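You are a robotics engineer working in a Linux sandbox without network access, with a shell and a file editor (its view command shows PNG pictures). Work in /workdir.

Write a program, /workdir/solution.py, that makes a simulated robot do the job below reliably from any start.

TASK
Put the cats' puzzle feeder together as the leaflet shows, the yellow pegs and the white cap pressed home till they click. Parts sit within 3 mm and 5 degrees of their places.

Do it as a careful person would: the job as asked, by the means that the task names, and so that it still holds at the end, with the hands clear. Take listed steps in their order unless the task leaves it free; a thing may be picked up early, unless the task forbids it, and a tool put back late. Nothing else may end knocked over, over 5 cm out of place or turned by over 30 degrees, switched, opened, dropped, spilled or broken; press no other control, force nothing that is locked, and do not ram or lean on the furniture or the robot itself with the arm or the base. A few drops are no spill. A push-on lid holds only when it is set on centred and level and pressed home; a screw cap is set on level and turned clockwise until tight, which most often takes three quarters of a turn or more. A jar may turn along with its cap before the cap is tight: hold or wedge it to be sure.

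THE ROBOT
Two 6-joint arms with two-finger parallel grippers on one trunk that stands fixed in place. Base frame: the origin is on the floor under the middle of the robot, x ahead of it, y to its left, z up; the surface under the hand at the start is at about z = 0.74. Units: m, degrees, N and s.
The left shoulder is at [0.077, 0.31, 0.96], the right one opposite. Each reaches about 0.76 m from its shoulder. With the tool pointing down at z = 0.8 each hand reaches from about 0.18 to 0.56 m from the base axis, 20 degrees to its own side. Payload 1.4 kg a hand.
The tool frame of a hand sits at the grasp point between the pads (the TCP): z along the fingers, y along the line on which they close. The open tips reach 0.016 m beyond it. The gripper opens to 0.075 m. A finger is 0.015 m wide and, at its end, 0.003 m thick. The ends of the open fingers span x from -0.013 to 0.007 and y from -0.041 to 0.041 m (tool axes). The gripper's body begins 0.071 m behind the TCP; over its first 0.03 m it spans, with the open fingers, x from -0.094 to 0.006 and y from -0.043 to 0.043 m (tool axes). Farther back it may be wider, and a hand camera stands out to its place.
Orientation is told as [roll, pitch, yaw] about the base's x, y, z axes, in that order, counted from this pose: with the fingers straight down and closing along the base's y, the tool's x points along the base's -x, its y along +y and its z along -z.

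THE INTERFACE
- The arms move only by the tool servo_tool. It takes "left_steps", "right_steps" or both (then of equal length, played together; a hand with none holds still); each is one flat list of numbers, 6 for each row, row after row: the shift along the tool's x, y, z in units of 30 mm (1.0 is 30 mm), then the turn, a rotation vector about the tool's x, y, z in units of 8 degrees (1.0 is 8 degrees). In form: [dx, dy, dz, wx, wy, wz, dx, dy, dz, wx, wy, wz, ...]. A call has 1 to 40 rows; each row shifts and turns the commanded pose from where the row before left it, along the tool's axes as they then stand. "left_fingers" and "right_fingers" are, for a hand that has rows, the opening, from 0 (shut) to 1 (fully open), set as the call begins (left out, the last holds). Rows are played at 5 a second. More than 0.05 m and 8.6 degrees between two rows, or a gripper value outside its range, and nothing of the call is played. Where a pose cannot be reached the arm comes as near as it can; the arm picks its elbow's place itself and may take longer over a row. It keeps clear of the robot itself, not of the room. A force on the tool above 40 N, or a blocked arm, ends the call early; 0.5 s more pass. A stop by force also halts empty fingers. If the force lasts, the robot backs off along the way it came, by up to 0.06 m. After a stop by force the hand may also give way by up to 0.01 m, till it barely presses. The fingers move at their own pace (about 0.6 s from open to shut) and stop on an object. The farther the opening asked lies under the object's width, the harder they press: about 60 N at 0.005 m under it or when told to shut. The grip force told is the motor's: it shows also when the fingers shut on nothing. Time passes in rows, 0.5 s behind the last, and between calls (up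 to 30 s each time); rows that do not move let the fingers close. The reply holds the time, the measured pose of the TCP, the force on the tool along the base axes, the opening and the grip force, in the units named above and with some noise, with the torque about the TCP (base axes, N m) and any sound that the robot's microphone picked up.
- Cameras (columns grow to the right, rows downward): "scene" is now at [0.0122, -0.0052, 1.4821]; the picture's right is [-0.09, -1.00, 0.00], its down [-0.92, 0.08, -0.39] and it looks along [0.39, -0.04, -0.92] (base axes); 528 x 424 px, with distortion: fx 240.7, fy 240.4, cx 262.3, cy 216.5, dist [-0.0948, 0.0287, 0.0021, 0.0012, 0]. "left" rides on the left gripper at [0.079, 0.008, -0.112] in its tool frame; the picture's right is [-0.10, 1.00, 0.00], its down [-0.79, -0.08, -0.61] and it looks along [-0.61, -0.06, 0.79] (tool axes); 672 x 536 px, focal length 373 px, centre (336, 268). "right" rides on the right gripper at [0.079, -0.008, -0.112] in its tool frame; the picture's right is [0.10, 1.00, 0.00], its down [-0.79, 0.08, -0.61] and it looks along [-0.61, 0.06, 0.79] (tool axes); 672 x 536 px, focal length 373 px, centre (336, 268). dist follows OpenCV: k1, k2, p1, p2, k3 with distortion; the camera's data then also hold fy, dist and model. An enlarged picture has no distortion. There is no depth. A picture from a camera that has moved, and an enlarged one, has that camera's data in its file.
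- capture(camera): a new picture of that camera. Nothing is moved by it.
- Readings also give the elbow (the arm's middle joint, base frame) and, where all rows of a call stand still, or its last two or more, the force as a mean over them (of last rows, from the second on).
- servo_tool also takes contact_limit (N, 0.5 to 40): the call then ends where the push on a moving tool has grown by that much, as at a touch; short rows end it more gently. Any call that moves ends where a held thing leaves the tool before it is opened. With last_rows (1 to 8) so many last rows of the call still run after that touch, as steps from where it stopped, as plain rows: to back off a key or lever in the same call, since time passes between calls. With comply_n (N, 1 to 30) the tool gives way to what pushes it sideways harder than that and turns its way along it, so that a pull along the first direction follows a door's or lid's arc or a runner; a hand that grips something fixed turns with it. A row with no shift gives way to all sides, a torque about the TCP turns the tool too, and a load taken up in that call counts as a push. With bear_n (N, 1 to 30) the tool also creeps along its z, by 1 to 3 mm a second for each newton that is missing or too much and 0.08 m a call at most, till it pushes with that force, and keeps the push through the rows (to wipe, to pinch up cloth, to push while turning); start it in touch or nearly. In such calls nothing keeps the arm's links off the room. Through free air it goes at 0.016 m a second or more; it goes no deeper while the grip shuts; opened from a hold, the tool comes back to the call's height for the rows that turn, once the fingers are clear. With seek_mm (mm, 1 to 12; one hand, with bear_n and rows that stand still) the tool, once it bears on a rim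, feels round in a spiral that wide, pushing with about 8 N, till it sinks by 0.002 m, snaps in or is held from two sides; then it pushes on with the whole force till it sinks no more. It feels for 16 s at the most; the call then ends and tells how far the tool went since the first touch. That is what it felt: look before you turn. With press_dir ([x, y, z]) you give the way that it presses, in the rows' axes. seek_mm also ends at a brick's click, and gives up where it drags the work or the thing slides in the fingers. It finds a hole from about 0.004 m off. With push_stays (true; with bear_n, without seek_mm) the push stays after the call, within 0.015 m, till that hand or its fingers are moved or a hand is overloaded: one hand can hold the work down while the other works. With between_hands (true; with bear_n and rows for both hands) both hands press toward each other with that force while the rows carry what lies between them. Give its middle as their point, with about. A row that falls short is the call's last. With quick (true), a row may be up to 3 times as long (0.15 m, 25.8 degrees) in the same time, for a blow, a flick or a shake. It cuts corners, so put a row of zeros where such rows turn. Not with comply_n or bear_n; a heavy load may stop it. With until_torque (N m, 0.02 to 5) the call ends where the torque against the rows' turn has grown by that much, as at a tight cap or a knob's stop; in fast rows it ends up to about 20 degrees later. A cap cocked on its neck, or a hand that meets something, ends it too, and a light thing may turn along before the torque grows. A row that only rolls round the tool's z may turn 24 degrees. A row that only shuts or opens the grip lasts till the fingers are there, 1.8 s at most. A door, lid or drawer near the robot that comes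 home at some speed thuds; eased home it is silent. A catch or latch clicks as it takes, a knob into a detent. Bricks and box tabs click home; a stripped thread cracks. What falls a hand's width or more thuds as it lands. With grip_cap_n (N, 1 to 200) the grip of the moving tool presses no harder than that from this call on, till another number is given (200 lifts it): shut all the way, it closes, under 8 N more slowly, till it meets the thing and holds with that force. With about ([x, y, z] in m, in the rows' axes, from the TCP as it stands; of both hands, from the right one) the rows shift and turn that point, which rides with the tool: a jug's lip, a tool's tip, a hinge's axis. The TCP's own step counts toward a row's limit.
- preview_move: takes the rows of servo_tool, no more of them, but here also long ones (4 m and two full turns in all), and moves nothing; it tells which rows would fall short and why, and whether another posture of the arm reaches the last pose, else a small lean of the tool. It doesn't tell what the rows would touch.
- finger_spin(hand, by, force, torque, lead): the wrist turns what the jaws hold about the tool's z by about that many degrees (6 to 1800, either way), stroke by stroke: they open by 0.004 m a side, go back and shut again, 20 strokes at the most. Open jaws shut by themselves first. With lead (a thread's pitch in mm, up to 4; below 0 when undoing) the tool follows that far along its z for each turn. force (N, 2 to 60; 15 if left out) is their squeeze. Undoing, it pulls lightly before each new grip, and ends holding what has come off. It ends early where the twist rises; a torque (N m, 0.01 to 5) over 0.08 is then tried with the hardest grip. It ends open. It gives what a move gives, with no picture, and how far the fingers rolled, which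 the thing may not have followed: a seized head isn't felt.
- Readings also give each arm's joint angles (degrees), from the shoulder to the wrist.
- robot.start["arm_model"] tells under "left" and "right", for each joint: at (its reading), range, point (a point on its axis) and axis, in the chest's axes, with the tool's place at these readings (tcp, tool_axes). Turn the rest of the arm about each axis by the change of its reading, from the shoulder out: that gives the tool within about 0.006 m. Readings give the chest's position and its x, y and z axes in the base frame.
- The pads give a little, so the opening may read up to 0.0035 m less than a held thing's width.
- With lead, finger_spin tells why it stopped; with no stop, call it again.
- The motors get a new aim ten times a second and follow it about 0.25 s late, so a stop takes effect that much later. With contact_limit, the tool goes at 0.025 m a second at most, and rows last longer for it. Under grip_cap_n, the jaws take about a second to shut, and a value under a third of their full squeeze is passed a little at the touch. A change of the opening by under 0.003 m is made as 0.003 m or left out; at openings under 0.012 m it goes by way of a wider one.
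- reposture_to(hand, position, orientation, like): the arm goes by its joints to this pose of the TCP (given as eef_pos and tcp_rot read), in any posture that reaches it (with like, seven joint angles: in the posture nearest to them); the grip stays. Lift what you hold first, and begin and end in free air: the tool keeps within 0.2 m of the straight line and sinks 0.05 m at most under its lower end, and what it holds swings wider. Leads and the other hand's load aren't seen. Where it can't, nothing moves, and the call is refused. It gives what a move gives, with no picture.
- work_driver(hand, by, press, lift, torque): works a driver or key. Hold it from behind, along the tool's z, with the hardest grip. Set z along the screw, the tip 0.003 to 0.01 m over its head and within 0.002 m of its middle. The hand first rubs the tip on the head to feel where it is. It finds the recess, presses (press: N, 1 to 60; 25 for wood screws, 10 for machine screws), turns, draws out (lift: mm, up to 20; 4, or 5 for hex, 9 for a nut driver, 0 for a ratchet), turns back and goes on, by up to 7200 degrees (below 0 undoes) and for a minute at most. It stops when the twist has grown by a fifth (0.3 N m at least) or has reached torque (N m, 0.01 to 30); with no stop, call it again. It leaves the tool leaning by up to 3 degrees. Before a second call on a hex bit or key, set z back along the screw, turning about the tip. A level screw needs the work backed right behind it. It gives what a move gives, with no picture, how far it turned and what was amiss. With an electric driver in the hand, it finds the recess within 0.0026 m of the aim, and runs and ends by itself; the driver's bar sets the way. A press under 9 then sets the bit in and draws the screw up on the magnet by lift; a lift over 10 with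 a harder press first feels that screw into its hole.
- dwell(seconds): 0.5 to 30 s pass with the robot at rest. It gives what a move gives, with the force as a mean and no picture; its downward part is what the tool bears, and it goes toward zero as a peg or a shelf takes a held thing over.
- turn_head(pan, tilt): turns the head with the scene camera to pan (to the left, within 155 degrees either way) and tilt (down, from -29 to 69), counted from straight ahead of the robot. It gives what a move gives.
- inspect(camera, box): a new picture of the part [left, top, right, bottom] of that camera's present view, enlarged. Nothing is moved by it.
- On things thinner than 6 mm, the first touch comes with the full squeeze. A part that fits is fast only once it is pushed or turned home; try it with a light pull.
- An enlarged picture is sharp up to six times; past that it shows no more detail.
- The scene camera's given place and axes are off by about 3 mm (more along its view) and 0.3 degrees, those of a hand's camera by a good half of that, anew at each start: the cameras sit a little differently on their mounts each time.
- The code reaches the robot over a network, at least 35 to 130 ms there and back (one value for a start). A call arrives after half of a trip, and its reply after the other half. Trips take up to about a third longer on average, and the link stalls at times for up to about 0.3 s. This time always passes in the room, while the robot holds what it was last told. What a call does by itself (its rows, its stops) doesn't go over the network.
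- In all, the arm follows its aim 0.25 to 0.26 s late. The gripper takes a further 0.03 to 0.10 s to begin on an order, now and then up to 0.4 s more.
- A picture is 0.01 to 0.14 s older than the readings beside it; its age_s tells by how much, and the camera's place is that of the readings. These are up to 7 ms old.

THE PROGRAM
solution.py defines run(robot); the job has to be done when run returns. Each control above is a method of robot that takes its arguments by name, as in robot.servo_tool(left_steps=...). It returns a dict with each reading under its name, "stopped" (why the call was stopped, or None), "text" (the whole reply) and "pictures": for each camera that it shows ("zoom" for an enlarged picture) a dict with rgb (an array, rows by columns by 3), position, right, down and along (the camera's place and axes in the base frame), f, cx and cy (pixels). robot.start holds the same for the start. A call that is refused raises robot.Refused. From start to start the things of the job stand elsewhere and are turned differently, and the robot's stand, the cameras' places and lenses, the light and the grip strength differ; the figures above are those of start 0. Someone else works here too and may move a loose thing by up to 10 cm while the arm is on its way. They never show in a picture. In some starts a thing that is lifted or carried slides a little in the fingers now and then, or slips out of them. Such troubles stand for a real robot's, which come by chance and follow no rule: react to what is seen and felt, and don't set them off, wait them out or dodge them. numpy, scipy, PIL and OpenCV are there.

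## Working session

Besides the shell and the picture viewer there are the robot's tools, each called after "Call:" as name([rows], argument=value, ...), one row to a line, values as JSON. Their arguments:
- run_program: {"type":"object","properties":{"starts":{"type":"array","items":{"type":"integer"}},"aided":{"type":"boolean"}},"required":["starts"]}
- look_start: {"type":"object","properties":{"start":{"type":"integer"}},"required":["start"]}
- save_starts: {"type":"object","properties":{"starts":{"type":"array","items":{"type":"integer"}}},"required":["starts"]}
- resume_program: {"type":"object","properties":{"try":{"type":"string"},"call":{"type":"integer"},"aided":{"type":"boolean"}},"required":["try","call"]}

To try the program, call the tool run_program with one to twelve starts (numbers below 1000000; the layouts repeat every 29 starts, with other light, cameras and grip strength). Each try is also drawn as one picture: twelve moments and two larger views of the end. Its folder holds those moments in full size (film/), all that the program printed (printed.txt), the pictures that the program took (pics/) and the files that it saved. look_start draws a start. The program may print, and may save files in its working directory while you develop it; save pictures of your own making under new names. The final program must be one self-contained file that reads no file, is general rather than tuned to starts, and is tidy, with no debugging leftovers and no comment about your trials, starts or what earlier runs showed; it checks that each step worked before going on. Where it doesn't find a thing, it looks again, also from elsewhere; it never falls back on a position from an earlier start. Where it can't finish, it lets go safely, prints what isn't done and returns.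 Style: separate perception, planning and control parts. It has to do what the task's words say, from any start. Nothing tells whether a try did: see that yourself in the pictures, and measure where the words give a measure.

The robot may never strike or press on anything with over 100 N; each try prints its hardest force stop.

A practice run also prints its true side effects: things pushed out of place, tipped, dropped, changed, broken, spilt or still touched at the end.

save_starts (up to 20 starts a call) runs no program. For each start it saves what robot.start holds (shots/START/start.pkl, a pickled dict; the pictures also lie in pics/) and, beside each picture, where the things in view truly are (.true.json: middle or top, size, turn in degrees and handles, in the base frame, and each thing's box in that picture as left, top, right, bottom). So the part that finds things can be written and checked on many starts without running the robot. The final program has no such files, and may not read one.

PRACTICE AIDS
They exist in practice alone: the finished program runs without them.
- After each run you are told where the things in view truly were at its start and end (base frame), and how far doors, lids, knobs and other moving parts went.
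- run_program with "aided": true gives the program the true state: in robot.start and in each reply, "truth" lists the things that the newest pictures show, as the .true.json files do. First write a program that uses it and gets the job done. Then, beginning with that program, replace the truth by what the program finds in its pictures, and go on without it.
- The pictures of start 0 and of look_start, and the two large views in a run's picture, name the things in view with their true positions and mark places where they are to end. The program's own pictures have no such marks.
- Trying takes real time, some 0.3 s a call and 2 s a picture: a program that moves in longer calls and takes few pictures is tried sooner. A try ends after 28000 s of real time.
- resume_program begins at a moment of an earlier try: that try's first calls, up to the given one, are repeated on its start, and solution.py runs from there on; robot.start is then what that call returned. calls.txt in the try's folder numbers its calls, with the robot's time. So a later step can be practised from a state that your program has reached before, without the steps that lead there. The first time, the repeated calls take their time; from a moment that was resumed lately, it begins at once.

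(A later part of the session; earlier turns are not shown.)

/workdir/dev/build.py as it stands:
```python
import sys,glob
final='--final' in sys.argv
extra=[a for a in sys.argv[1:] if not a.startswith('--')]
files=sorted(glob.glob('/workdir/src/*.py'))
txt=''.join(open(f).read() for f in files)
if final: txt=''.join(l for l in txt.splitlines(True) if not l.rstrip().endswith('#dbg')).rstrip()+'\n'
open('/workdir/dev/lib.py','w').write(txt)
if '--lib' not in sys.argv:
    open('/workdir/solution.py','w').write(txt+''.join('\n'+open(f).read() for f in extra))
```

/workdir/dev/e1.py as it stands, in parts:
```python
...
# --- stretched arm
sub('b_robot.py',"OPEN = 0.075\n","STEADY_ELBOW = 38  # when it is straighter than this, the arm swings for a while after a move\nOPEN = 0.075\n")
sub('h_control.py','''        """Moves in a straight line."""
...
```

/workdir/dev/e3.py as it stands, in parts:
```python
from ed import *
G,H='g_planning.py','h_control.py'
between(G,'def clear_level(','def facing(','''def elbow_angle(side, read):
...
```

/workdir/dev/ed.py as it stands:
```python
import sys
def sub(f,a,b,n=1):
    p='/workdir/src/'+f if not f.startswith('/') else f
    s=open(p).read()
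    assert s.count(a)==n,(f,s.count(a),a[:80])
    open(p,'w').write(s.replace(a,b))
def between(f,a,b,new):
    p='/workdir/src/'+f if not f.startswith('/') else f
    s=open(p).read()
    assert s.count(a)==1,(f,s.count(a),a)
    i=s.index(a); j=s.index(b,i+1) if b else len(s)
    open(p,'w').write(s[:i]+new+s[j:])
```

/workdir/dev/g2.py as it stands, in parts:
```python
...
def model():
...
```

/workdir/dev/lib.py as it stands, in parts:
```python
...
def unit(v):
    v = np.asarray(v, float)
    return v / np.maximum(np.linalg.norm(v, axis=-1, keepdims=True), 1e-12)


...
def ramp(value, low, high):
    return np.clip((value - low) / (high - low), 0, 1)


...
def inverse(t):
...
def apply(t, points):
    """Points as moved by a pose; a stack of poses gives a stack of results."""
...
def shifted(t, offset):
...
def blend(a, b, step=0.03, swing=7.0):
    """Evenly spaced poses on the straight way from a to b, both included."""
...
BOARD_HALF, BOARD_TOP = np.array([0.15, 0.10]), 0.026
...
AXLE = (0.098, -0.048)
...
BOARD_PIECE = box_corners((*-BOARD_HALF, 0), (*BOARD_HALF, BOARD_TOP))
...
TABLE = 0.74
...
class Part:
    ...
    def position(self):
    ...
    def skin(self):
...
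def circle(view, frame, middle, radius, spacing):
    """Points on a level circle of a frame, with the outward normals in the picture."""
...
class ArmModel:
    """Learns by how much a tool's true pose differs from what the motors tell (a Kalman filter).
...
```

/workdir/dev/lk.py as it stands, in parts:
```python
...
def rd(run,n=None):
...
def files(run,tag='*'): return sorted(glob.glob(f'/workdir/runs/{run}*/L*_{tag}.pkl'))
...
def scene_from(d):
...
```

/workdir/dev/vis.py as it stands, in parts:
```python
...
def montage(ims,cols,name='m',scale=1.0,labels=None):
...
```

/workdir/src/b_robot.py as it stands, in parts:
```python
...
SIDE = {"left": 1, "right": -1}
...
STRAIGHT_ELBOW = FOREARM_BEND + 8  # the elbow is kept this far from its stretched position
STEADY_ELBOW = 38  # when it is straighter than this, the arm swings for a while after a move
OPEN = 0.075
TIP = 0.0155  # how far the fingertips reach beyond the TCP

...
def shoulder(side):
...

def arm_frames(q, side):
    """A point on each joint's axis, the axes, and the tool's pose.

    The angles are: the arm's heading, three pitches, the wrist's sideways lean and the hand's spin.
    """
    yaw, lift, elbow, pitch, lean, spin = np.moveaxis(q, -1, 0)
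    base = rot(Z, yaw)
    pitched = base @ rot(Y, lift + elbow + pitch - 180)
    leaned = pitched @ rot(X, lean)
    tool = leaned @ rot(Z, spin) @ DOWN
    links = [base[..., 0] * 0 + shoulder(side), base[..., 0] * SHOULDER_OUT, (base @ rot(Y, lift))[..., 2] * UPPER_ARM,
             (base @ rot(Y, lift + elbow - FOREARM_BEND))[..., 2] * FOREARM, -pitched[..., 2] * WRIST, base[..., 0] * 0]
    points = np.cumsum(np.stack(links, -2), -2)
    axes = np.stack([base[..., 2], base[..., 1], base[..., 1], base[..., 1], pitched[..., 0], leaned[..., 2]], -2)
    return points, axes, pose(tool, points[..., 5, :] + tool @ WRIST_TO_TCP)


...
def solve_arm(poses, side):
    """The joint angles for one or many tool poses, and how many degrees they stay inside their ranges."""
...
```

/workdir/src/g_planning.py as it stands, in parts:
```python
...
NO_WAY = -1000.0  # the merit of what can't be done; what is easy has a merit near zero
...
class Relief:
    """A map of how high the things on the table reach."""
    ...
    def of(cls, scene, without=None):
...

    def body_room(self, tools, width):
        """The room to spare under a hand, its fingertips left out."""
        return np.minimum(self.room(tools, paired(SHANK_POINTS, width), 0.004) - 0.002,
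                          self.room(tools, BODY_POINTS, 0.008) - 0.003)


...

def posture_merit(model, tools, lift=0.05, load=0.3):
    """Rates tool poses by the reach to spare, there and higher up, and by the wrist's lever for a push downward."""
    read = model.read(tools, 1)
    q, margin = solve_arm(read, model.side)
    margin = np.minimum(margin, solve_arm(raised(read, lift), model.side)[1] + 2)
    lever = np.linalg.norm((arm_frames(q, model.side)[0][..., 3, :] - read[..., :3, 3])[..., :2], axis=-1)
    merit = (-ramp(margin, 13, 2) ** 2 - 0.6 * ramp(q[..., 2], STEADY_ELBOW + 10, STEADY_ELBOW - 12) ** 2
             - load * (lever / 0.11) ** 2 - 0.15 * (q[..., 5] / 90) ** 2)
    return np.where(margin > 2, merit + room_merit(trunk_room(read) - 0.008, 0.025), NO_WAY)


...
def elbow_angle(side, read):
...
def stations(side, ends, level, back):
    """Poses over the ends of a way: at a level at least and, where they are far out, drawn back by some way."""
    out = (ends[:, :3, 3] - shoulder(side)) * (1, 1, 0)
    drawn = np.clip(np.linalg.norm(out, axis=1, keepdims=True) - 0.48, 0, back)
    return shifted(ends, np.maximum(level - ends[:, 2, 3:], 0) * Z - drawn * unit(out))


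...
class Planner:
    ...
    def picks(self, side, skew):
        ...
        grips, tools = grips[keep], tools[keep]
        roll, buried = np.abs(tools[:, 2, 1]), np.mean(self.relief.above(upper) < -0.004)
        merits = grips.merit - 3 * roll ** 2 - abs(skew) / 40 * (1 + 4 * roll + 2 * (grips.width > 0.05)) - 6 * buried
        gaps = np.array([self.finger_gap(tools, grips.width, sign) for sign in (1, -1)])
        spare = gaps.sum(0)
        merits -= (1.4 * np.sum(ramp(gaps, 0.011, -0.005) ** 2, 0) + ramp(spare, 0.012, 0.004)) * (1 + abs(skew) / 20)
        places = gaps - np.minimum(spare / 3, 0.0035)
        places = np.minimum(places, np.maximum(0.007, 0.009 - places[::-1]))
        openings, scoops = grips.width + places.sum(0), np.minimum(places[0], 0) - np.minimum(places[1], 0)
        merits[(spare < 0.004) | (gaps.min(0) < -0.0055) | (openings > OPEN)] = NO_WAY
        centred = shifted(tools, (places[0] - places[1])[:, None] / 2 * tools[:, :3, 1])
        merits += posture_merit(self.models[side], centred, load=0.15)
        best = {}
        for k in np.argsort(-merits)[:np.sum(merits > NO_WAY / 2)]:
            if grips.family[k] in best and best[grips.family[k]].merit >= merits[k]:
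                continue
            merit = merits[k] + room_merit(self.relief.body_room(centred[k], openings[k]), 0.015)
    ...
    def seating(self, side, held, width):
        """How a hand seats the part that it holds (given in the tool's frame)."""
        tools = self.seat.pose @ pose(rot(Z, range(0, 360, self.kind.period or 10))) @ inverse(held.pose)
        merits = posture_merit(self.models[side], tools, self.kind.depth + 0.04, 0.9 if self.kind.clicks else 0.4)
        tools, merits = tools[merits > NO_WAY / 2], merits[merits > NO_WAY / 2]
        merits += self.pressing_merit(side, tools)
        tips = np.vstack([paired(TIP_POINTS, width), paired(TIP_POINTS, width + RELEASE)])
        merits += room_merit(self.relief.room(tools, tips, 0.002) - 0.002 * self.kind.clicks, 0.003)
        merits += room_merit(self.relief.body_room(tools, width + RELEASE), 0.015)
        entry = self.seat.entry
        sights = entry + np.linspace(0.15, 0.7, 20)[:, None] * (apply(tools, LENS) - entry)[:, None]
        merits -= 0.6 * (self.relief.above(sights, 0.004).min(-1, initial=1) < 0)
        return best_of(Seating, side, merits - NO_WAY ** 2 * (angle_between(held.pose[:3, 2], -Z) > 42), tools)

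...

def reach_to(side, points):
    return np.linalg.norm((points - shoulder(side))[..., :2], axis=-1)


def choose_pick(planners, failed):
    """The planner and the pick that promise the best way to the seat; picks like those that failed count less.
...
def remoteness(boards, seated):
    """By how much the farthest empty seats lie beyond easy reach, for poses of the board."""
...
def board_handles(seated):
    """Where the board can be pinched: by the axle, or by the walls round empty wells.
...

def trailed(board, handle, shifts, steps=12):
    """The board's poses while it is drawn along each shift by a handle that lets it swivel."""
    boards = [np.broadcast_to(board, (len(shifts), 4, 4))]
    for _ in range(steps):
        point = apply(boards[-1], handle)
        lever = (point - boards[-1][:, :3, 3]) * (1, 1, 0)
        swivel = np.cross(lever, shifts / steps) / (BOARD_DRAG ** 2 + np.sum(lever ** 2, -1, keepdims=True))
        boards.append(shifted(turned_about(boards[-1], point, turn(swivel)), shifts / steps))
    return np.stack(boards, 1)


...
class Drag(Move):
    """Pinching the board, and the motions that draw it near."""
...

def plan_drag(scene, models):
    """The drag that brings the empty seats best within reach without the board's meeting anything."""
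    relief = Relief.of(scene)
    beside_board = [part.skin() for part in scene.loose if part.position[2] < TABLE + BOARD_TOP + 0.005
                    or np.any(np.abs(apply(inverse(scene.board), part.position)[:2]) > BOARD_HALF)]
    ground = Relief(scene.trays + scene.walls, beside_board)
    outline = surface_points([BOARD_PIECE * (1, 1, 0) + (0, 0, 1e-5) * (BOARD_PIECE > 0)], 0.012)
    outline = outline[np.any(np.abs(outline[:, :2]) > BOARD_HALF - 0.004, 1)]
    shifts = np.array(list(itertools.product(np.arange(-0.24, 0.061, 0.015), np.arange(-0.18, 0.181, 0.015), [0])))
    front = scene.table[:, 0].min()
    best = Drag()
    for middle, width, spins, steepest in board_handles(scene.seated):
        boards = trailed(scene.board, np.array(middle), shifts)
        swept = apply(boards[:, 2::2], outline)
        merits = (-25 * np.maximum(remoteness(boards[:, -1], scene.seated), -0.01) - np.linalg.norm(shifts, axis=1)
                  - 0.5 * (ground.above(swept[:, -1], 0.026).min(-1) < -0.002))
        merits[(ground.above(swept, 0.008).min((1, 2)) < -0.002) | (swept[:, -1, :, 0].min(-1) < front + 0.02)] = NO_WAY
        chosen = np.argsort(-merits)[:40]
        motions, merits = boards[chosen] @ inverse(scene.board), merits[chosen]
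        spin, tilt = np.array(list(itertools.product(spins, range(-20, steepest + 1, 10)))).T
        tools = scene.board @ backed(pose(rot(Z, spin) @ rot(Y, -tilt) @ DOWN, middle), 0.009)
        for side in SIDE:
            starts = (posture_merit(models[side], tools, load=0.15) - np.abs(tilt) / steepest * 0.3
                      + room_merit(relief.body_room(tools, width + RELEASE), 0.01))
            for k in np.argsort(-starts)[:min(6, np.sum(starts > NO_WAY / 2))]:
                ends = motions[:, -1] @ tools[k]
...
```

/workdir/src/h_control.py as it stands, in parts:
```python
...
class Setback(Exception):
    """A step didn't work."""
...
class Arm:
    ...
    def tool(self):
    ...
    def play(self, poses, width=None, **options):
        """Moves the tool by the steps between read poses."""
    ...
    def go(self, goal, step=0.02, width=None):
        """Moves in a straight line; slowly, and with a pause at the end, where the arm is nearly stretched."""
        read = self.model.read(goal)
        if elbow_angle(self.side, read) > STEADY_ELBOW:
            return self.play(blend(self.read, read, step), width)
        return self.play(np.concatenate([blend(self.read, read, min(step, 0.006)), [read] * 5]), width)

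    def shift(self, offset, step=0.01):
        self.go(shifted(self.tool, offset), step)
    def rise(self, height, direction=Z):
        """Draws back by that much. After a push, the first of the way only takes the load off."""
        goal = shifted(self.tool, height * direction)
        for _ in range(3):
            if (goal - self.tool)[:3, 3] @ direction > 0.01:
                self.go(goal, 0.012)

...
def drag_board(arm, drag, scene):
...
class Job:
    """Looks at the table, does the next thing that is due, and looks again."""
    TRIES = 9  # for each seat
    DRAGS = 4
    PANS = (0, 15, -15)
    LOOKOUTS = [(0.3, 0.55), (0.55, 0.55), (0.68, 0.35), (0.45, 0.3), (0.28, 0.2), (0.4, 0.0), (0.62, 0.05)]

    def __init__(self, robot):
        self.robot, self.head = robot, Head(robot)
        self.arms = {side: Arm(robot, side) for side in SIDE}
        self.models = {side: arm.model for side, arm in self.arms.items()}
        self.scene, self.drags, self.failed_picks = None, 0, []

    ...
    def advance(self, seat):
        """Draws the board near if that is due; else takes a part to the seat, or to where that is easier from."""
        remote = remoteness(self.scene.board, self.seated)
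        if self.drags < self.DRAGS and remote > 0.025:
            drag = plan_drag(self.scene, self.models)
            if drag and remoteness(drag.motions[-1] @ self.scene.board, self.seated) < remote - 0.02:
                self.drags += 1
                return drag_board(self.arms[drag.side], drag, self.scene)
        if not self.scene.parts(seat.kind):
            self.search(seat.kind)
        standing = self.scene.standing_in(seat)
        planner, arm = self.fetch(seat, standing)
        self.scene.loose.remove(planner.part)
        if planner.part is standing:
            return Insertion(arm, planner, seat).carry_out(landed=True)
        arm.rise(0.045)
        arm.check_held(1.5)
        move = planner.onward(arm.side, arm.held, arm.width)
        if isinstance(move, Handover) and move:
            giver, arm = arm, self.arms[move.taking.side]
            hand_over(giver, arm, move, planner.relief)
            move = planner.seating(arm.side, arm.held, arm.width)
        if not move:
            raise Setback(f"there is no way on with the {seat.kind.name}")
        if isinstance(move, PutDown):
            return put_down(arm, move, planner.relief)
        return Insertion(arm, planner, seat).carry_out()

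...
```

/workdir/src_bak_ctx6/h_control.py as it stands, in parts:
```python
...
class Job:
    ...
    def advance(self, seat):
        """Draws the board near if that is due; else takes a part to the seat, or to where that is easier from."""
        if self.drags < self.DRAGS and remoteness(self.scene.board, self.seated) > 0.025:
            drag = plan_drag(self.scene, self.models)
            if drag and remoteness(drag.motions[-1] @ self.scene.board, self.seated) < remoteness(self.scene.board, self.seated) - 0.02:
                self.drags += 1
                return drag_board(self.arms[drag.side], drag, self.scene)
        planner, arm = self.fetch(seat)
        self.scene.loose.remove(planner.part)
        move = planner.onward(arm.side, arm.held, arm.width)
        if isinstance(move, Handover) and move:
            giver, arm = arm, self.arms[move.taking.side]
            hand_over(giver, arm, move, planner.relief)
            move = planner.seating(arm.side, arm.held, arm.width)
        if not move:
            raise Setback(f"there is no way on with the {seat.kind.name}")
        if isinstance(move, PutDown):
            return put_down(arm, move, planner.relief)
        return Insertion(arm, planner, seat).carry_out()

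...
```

View /workdir/v/m.png

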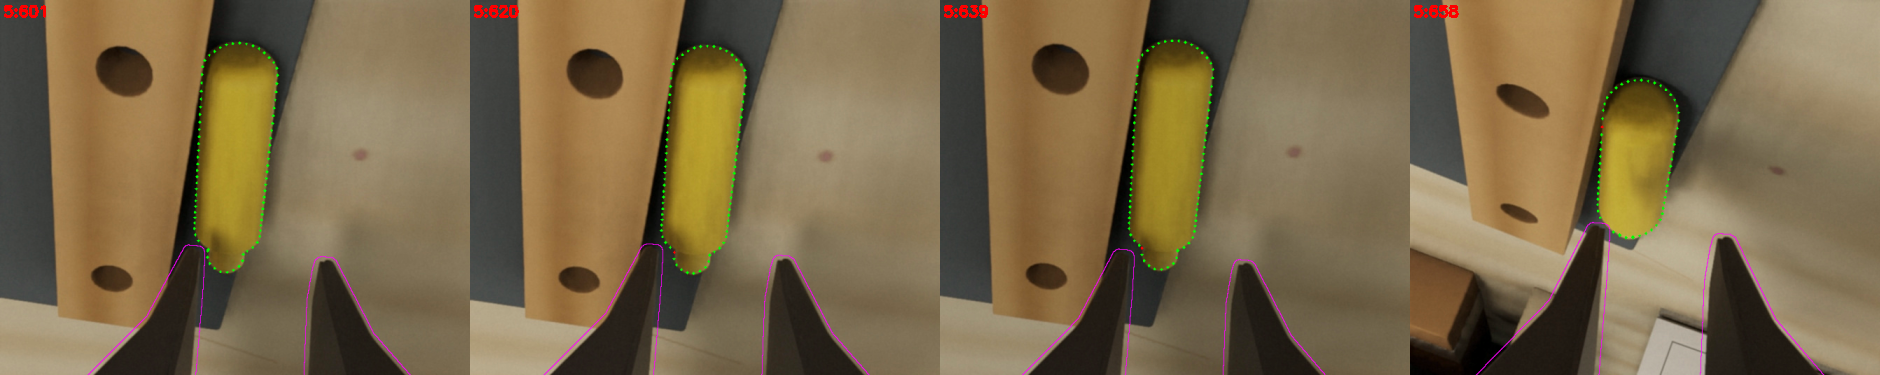

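```bash
cd /workdir/dev && cat > e4.py <<'E'
from ed import *
G,H,B='g_planning.py','h_control.py','b_robot.py'
sub(B,'''STEADY_ELBOW = 38  # when it is straighter than this, the arm swings for a while after a move
''','''STEADY_ELBOW = 38  # when it is straighter than this, the arm swings for a while after a move
LEAST_ELBOW = 26  # when it is straighter than this, the joints' friction reads as a great force and stops the arm
''')
sub(B,'''def arm_frames(q, side):''','''def from_shoulder(side, points):
    """The level way from a shoulder to each point."""
    return (points - shoulder(side)) * (1, 1, 0)


def reach_to(side, points):
    return np.linalg.norm(from_shoulder(side, points), axis=-1)


def arm_frames(q, side):''')
sub(G,'''def reach_to(side, points):
    return np.linalg.norm((points - shoulder(side))[..., :2], axis=-1)


''','')
sub(G,'''    out = (ends[:, :3, 3] - shoulder(side)) * (1, 1, 0)
''','''    out = from_shoulder(side, ends[:, :3, 3])
''')
between(G,'def posture_merit(','    lever = ','''def posture_merit(model, tools, lift=0.05, load=0.3, spare=0.0):
    """Rates tool poses by the reach to spare, there, higher up and farther out, and by the wrist's lever for a push."""
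    read = model.read(tools, 1)
    q, margin = solve_arm(read, model.side)
    beyond = shifted(read, lift * Z + spare * unit(from_shoulder(model.side, read[..., :3, 3])))
    margin = np.minimum(margin, solve_arm(beyond, model.side)[1] + 2)
''')
sub(G,"merits = posture_merit(self.models[side], tools, self.kind.depth + 0.04, 0.9 if self.kind.clicks else 0.4)",
      "merits = posture_merit(self.models[side], tools, self.kind.depth + 0.04, 0.9 if self.kind.clicks else 0.4, 0.014)")
sub(G,"openings, scoops = grips.width + places.sum(0), np.minimum(places[0], 0) - np.minimum(places[1], 0)",
      "openings, scoops = grips.width + places.sum(0), np.subtract(*np.minimum(places + 0.003, 0))")
sub(G,"def trailed(board, handle, shifts, steps=12):","def trailed(board, handle, shifts, steps=24):")
sub(G,'''    def body_room(self, tools, width):''','''    def outlines(self):
        """Points round the things on the table."""
        contours = cv2.findContours(np.uint8(self.maps[0] > TABLE + 0.002), cv2.RETR_EXTERNAL, cv2.CHAIN_APPROX_NONE)[0]
        cells = np.vstack([contour[::3, 0, ::-1] for contour in contours])
        return np.c_[self.LOW + cells * self.GRAIN, np.full(len(cells), TABLE)]

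    def body_room(self, tools, width):''')
between(G,'def plan_drag(','        chosen = ','''def from_board(boards, points):
    """How far points on the table are from the board's sides, for poses of the board."""
    beyond = np.abs(apply(inverse(boards), points)[..., :2]) - BOARD_HALF
    return np.linalg.norm(np.maximum(beyond, 0), axis=-1)


def sweep_merit(boards, obstacles, front):
    """Rates ways of the board by how far it keeps from other things; from those near it, it may only move away."""
    now = from_board(boards[0, 0], obstacles)
    gaps = from_board(boards[:, 1:], obstacles)
    least = gaps.min(1)
    merits = (-0.8 * ramp(least - np.minimum(now, 0.03), 0, -0.018).max(1) - 0.5 * ramp(gaps[:, -1].min(1), 0.035, 0.015))
    fit = np.all(least >= np.minimum(now - 0.001, 0.012), 1)
    return np.where(fit & (apply(boards[:, -1], BOARD_PIECE)[..., 0].min(1) > front + 0.02), merits, NO_WAY)


def plan_drag(scene, models):
    """The drag that brings the empty seats best within reach without the board's meeting anything."""
    relief = Relief.of(scene)
    beside_board = [part.skin() for part in scene.loose if part.position[2] < TABLE + BOARD_TOP + 0.005
                    or from_board(scene.board, part.position) > 0]
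    ground = Relief(scene.trays + scene.walls, beside_board)
    obstacles = ground.outlines()
    obstacles = obstacles[from_board(scene.board, obstacles) < 0.3]
    shifts = np.array(list(itertools.product(np.arange(-0.24, 0.061, 0.015), np.arange(-0.18, 0.181, 0.015), [0])))
    best = Drag()
    for middle, width, spins, steepest in board_handles(scene.seated):
        boards = trailed(scene.board, np.array(middle), shifts)
        merits = -25 * np.maximum(remoteness(boards[:, -1], scene.seated), -0.01) - np.linalg.norm(shifts, axis=1)
        hopeful = np.argsort(-merits)[:300]
        boards, merits = boards[hopeful], merits[hopeful]
        merits += sweep_merit(boards, obstacles, scene.table[:, 0].min())
''')
sub(H,'''        read = self.model.read(goal)
        if elbow_angle(self.side, read) > STEADY_ELBOW:
            return self.play(blend(self.read, read, step), width)
''','''        read = self.model.read(goal)
        if elbow_angle(self.side, read) < LEAST_ELBOW:
            raise Setback(f"the {self.side} arm doesn't reach that far")
        if elbow_angle(self.side, read) > STEADY_ELBOW:
            return self.play(blend(self.read, read, step), width)
''')
sub(H,'''        """Draws back by that much. After a push, the first of the way only takes the load off."""
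        goal = shifted(self.tool, height * direction)
''','''        """Draws back by that much, and inward as far as the reach asks for. After a push, that takes more than one go."""
        inward = -unit(from_shoulder(self.side, self.tool[:3, 3]))
        goals = shifted(self.tool, height * direction + np.outer(np.arange(0, 0.05, 0.002), inward))
        goal = goals[np.argmax(elbow_angle(self.side, self.model.read(goals)) > LEAST_ELBOW + 4)]
''')
E
python3 e4.py && cd .. && python3 dev/build.py dev/dbg.py && cd dev && cat > q3.py <<'E'
from lk import *
from p1 import desc
models={h:ArmModel(h) for h in SIDE}
for s in range(15):
    f=sorted(files(f'026_start{s}/../026_start{s}','survey') or glob.glob(f'/workdir/runs/020_start{s}/L*_survey.pkl')) if 0 else sorted(glob.glob(f'/workdir/runs/026_start{s}/L*_survey.pkl') or glob.glob(f'/workdir/runs/020_start{s}/L*_survey.pkl'))
    sc=scene_from(rd(f[0])); out=f'{s} rem {remoteness(sc.board,[])*1000:.0f}'
    for k in range(4):
        r=remoteness(sc.board,[])
        if r<=.025: break
        t=time.time(); d=plan_drag(sc,models)
        if not d: out+=' NONE'; break
        nb=d.motions[-1]@sc.board; r2=remoteness(nb,[])
        near=min((from_board(d.motions@sc.board,p.skin()).min(),from_board(sc.board,p.skin()).min()) for p in sc.loose)
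        out+=f' | {d.side[0]} w{d.width*1000:.0f} m{d.merit:.1f} -> {r2*1000:.0f} near {near[0]*1000:.0f}/{near[1]*1000:.0f} {time.time()-t:.1f}s'
        if r2>r-.02: out+=' (no)'; break
        sc.board=nb
    print(out)
E
python3 q3.py
```

```text
0 rem 96 | r w8 m-0.3 -> 5 near 68/81 1.6s
1 rem 33 | l w21 m0.1 -> -11 near 64/123 1.5s
2 rem 194 | l w21 m-0.3 -> -10 near 46/78 1.7s
3 rem 45 | l w21 m0.1 -> -10 near 52/52 1.4s
4 rem 69 | l w43 m0.0 -> -10 near 40/41 1.7s
5 rem 116 | r w36 m-3.3 -> 121 near 11/11 1.7s (no)
6 rem 200 | l w21 m-0.4 -> 4 near 37/195 1.5s
7 rem 85 | l w8 m0.0 -> -10 near 32/64 1.7s
8 rem 72 | l w21 m0.1 -> -10 near 57/57 1.6s
9 rem 79 | r w43 m0.0 -> -10 near 65/98 1.9s
10 rem 174 | r w21 m-0.6 -> 8 near 42/153 1.8s
11 rem 263 | r w8 m-5.4 -> 200 near 0/0 2.0s | r w8 m-3.0 -> 79 near 15/30 1.8s | r w21 m-0.7 -> 15 near 33/54 1.5s
12 rem 93 | r w8 m-0.1 -> -3 near 68/68 1.7s
13 rem 30 | r w8 m0.1 -> -11 near 42/46 1.6s
14 rem 73 | r w8 m-0.0 -> -10 near 59/130 1.7s
```

```bash
cd /workdir/dev && grep -E "DRAG|SURVEY" ../runs/026_start5/log.txt | head -6; cat > q4.py <<'E'
from lk import *
ims=[]
for s in sys.argv[1:]:
    f=sorted(glob.glob(f'/workdir/runs/{s}/L*_survey.pkl')); sc=scene_from(rd(f[0]))
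    R=Relief(sc.trays+sc.walls,[p.skin() for p in sc.loose]); im=cv2.cvtColor(np.uint8(np.clip((R.maps[0]-TABLE)*5000+40*(R.maps[0]>TABLE),0,255)),cv2.COLOR_GRAY2RGB)
    def draw(b,c): cv2.polylines(im,[cv2.convexHull(np.int32(np.stack(R.cells(apply(b,BOARD_PIECE))[::-1],1)))],True,c); cv2.circle(im,tuple(int(x) for x in R.cells(apply(b,(*AXLE,0)))[::-1]),3,c)
    draw(sc.board,(255,0,0)); models={h:ArmModel(h) for h in SIDE}
    for k,c in enumerate([(0,255,0),(0,200,255),(255,255,0),(255,0,255)]):
        if remoteness(sc.board,[])<.025: break
        d=plan_drag(sc,models)
        if not d: break
        sc.board=d.motions[-1]@sc.board; draw(sc.board,c)
    ims.append(cv2.resize(np.ascontiguousarray(im[170:520,150:750][::-1,::-1]),None,fx=1.2,fy=1.2))
montage(ims,2,scale=1)
E
python3 q4.py 026_start5 026_start11
```

```text
36 SURVEY real 39 cpu 13 sim 15 [539.6 13.7] -99.52 seated 0 loose 13 trays 4
54 DRAG right r0.54 tilt20 spin-28 lean-10 m16 el54 36.30 [424.4 28.6] -152.94
72 SURVEY real 122 cpu 25 sim 86 [448.1 31.2] -148.25 seated 0 loose 13 trays 4
72 DRAG right r0.41 tilt0 spin1 lean-0 m27 el76 21.30 [340.4 -29.7] -178.00
90 SURVEY real 164 cpu 36 sim 117 [379.4 -12.5] -175.48 seated 0 loose 13 trays 4
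90 DRAG left r0.46 tilt0 spin-30 lean0 m16 el54 42.60 [341.2 -17.8] 177.55
```

View /workdir/v/m.png

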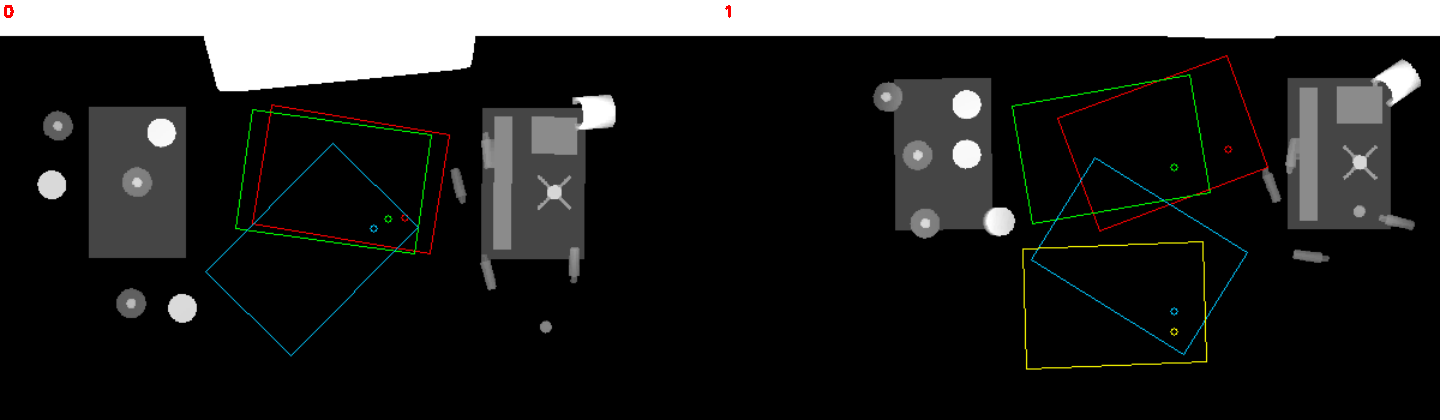

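```bash
cd /workdir/dev && cat > e5.py <<'E'
from ed import *
G,H,B='g_planning.py','h_control.py','b_robot.py'
between(G,'def sweep_merit(','def plan_drag(','''def awkwardness(boards, seated, obstacles):
    """The remoteness of poses of the board; being hemmed in by other things adds to it."""
    crowding = ramp(from_board(boards, obstacles).min(-1), 0.045, 0.005) ** 2
    return np.maximum(remoteness(boards, seated), -0.01) + 0.06 * crowding


def sweep_merit(boards, obstacles, front):
    """Rates ways of the board by how far it keeps from other things; from those near it, it may only move away."""
    now, least = from_board(boards[0, 0], obstacles), from_board(boards[:, 1:], obstacles).min(1)
    fit = np.all(least >= np.minimum(now - 0.001, 0.012), 1) & (apply(boards[:, -1], BOARD_PIECE)[..., 0].min(1) > front)
    return np.where(fit, -0.8 * ramp(least - np.minimum(now, 0.03), 0, -0.018).max(1), NO_WAY)


''')
between(G,"        merits = -25 * np.maximum(remoteness(boards[:, -1]","        chosen = ",'''        gains = awkwardness(scene.board, scene.seated, obstacles) - awkwardness(boards[:, -1], scene.seated, obstacles)
        boards, merits = boards[gains > 0.02], (25 * gains - np.linalg.norm(shifts, axis=1))[gains > 0.02]
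        if not len(boards):
            continue
        merits += sweep_merit(boards, obstacles, scene.table[:, 0].min() + 0.02)
''')
sub(H,'''        remote = remoteness(self.scene.board, self.seated)
        if self.drags < self.DRAGS and remote > 0.025:
            drag = plan_drag(self.scene, self.models)
            if drag and remoteness(drag.motions[-1] @ self.scene.board, self.seated) < remote - 0.02:
                self.drags += 1
                return drag_board(self.arms[drag.side], drag, self.scene)
''','''        if self.drags < self.DRAGS and remoteness(self.scene.board, self.seated) > 0.025:
            drag = plan_drag(self.scene, self.models)
            if drag:
                self.drags += 1
                return drag_board(self.arms[drag.side], drag, self.scene)
''')
sub(H,"    DRAGS = 4\n","    DRAGS = 6\n")
sub(H,"    TRIES = 9  #","    TRIES = 11  #")
E
python3 e5.py && cd .. && python3 dev/build.py dev/dbg.py && cd dev && sed -i "s/        if r2>r-.02: out+=' (no)'; break//" q3.py && python3 q3.py; python3 q4.py 026_start5 026_start11
```

```text
0 rem 96 | r w8 m2.1 -> 5 near 68/81 1.3s
1 rem 33 | l w21 m1.0 -> -11 near 64/123 1.0s
2 rem 194 | l w21 m4.6 -> -10 near 46/78 1.5s
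3 rem 45 | l w21 m1.2 -> -10 near 52/52 1.1s
4 rem 69 | l w43 m2.0 -> -10 near 40/41 0.9s
5 rem 116 | r w36 m0.7 -> 121 near 11/11 1.5s | l w36 m2.6 -> -2 near 40/40 0.9s
6 rem 200 | l w21 m4.6 -> 4 near 37/195 1.4s
7 rem 85 | l w8 m2.2 -> -10 near 32/64 1.3s
8 rem 72 | l w21 m1.9 -> -10 near 57/57 1.5s
9 rem 79 | r w43 m2.0 -> -21 near 66/98 1.5s
10 rem 174 | r w21 m3.8 -> 8 near 42/153 1.7s
11 rem 263 | r w8 m2.6 -> 200 near 0/0 2.2s | r w8 m2.3 -> 79 near 15/30 1.4s | r w43 m1.2 -> 22 near 41/54 1.0s
12 rem 93 | r w8 m2.3 -> -3 near 68/68 1.4s
13 rem 30 | r w8 m0.9 -> -11 near 42/46 1.0s
14 rem 73 | l w43 m2.2 -> -9 near 96/130 1.3s
```

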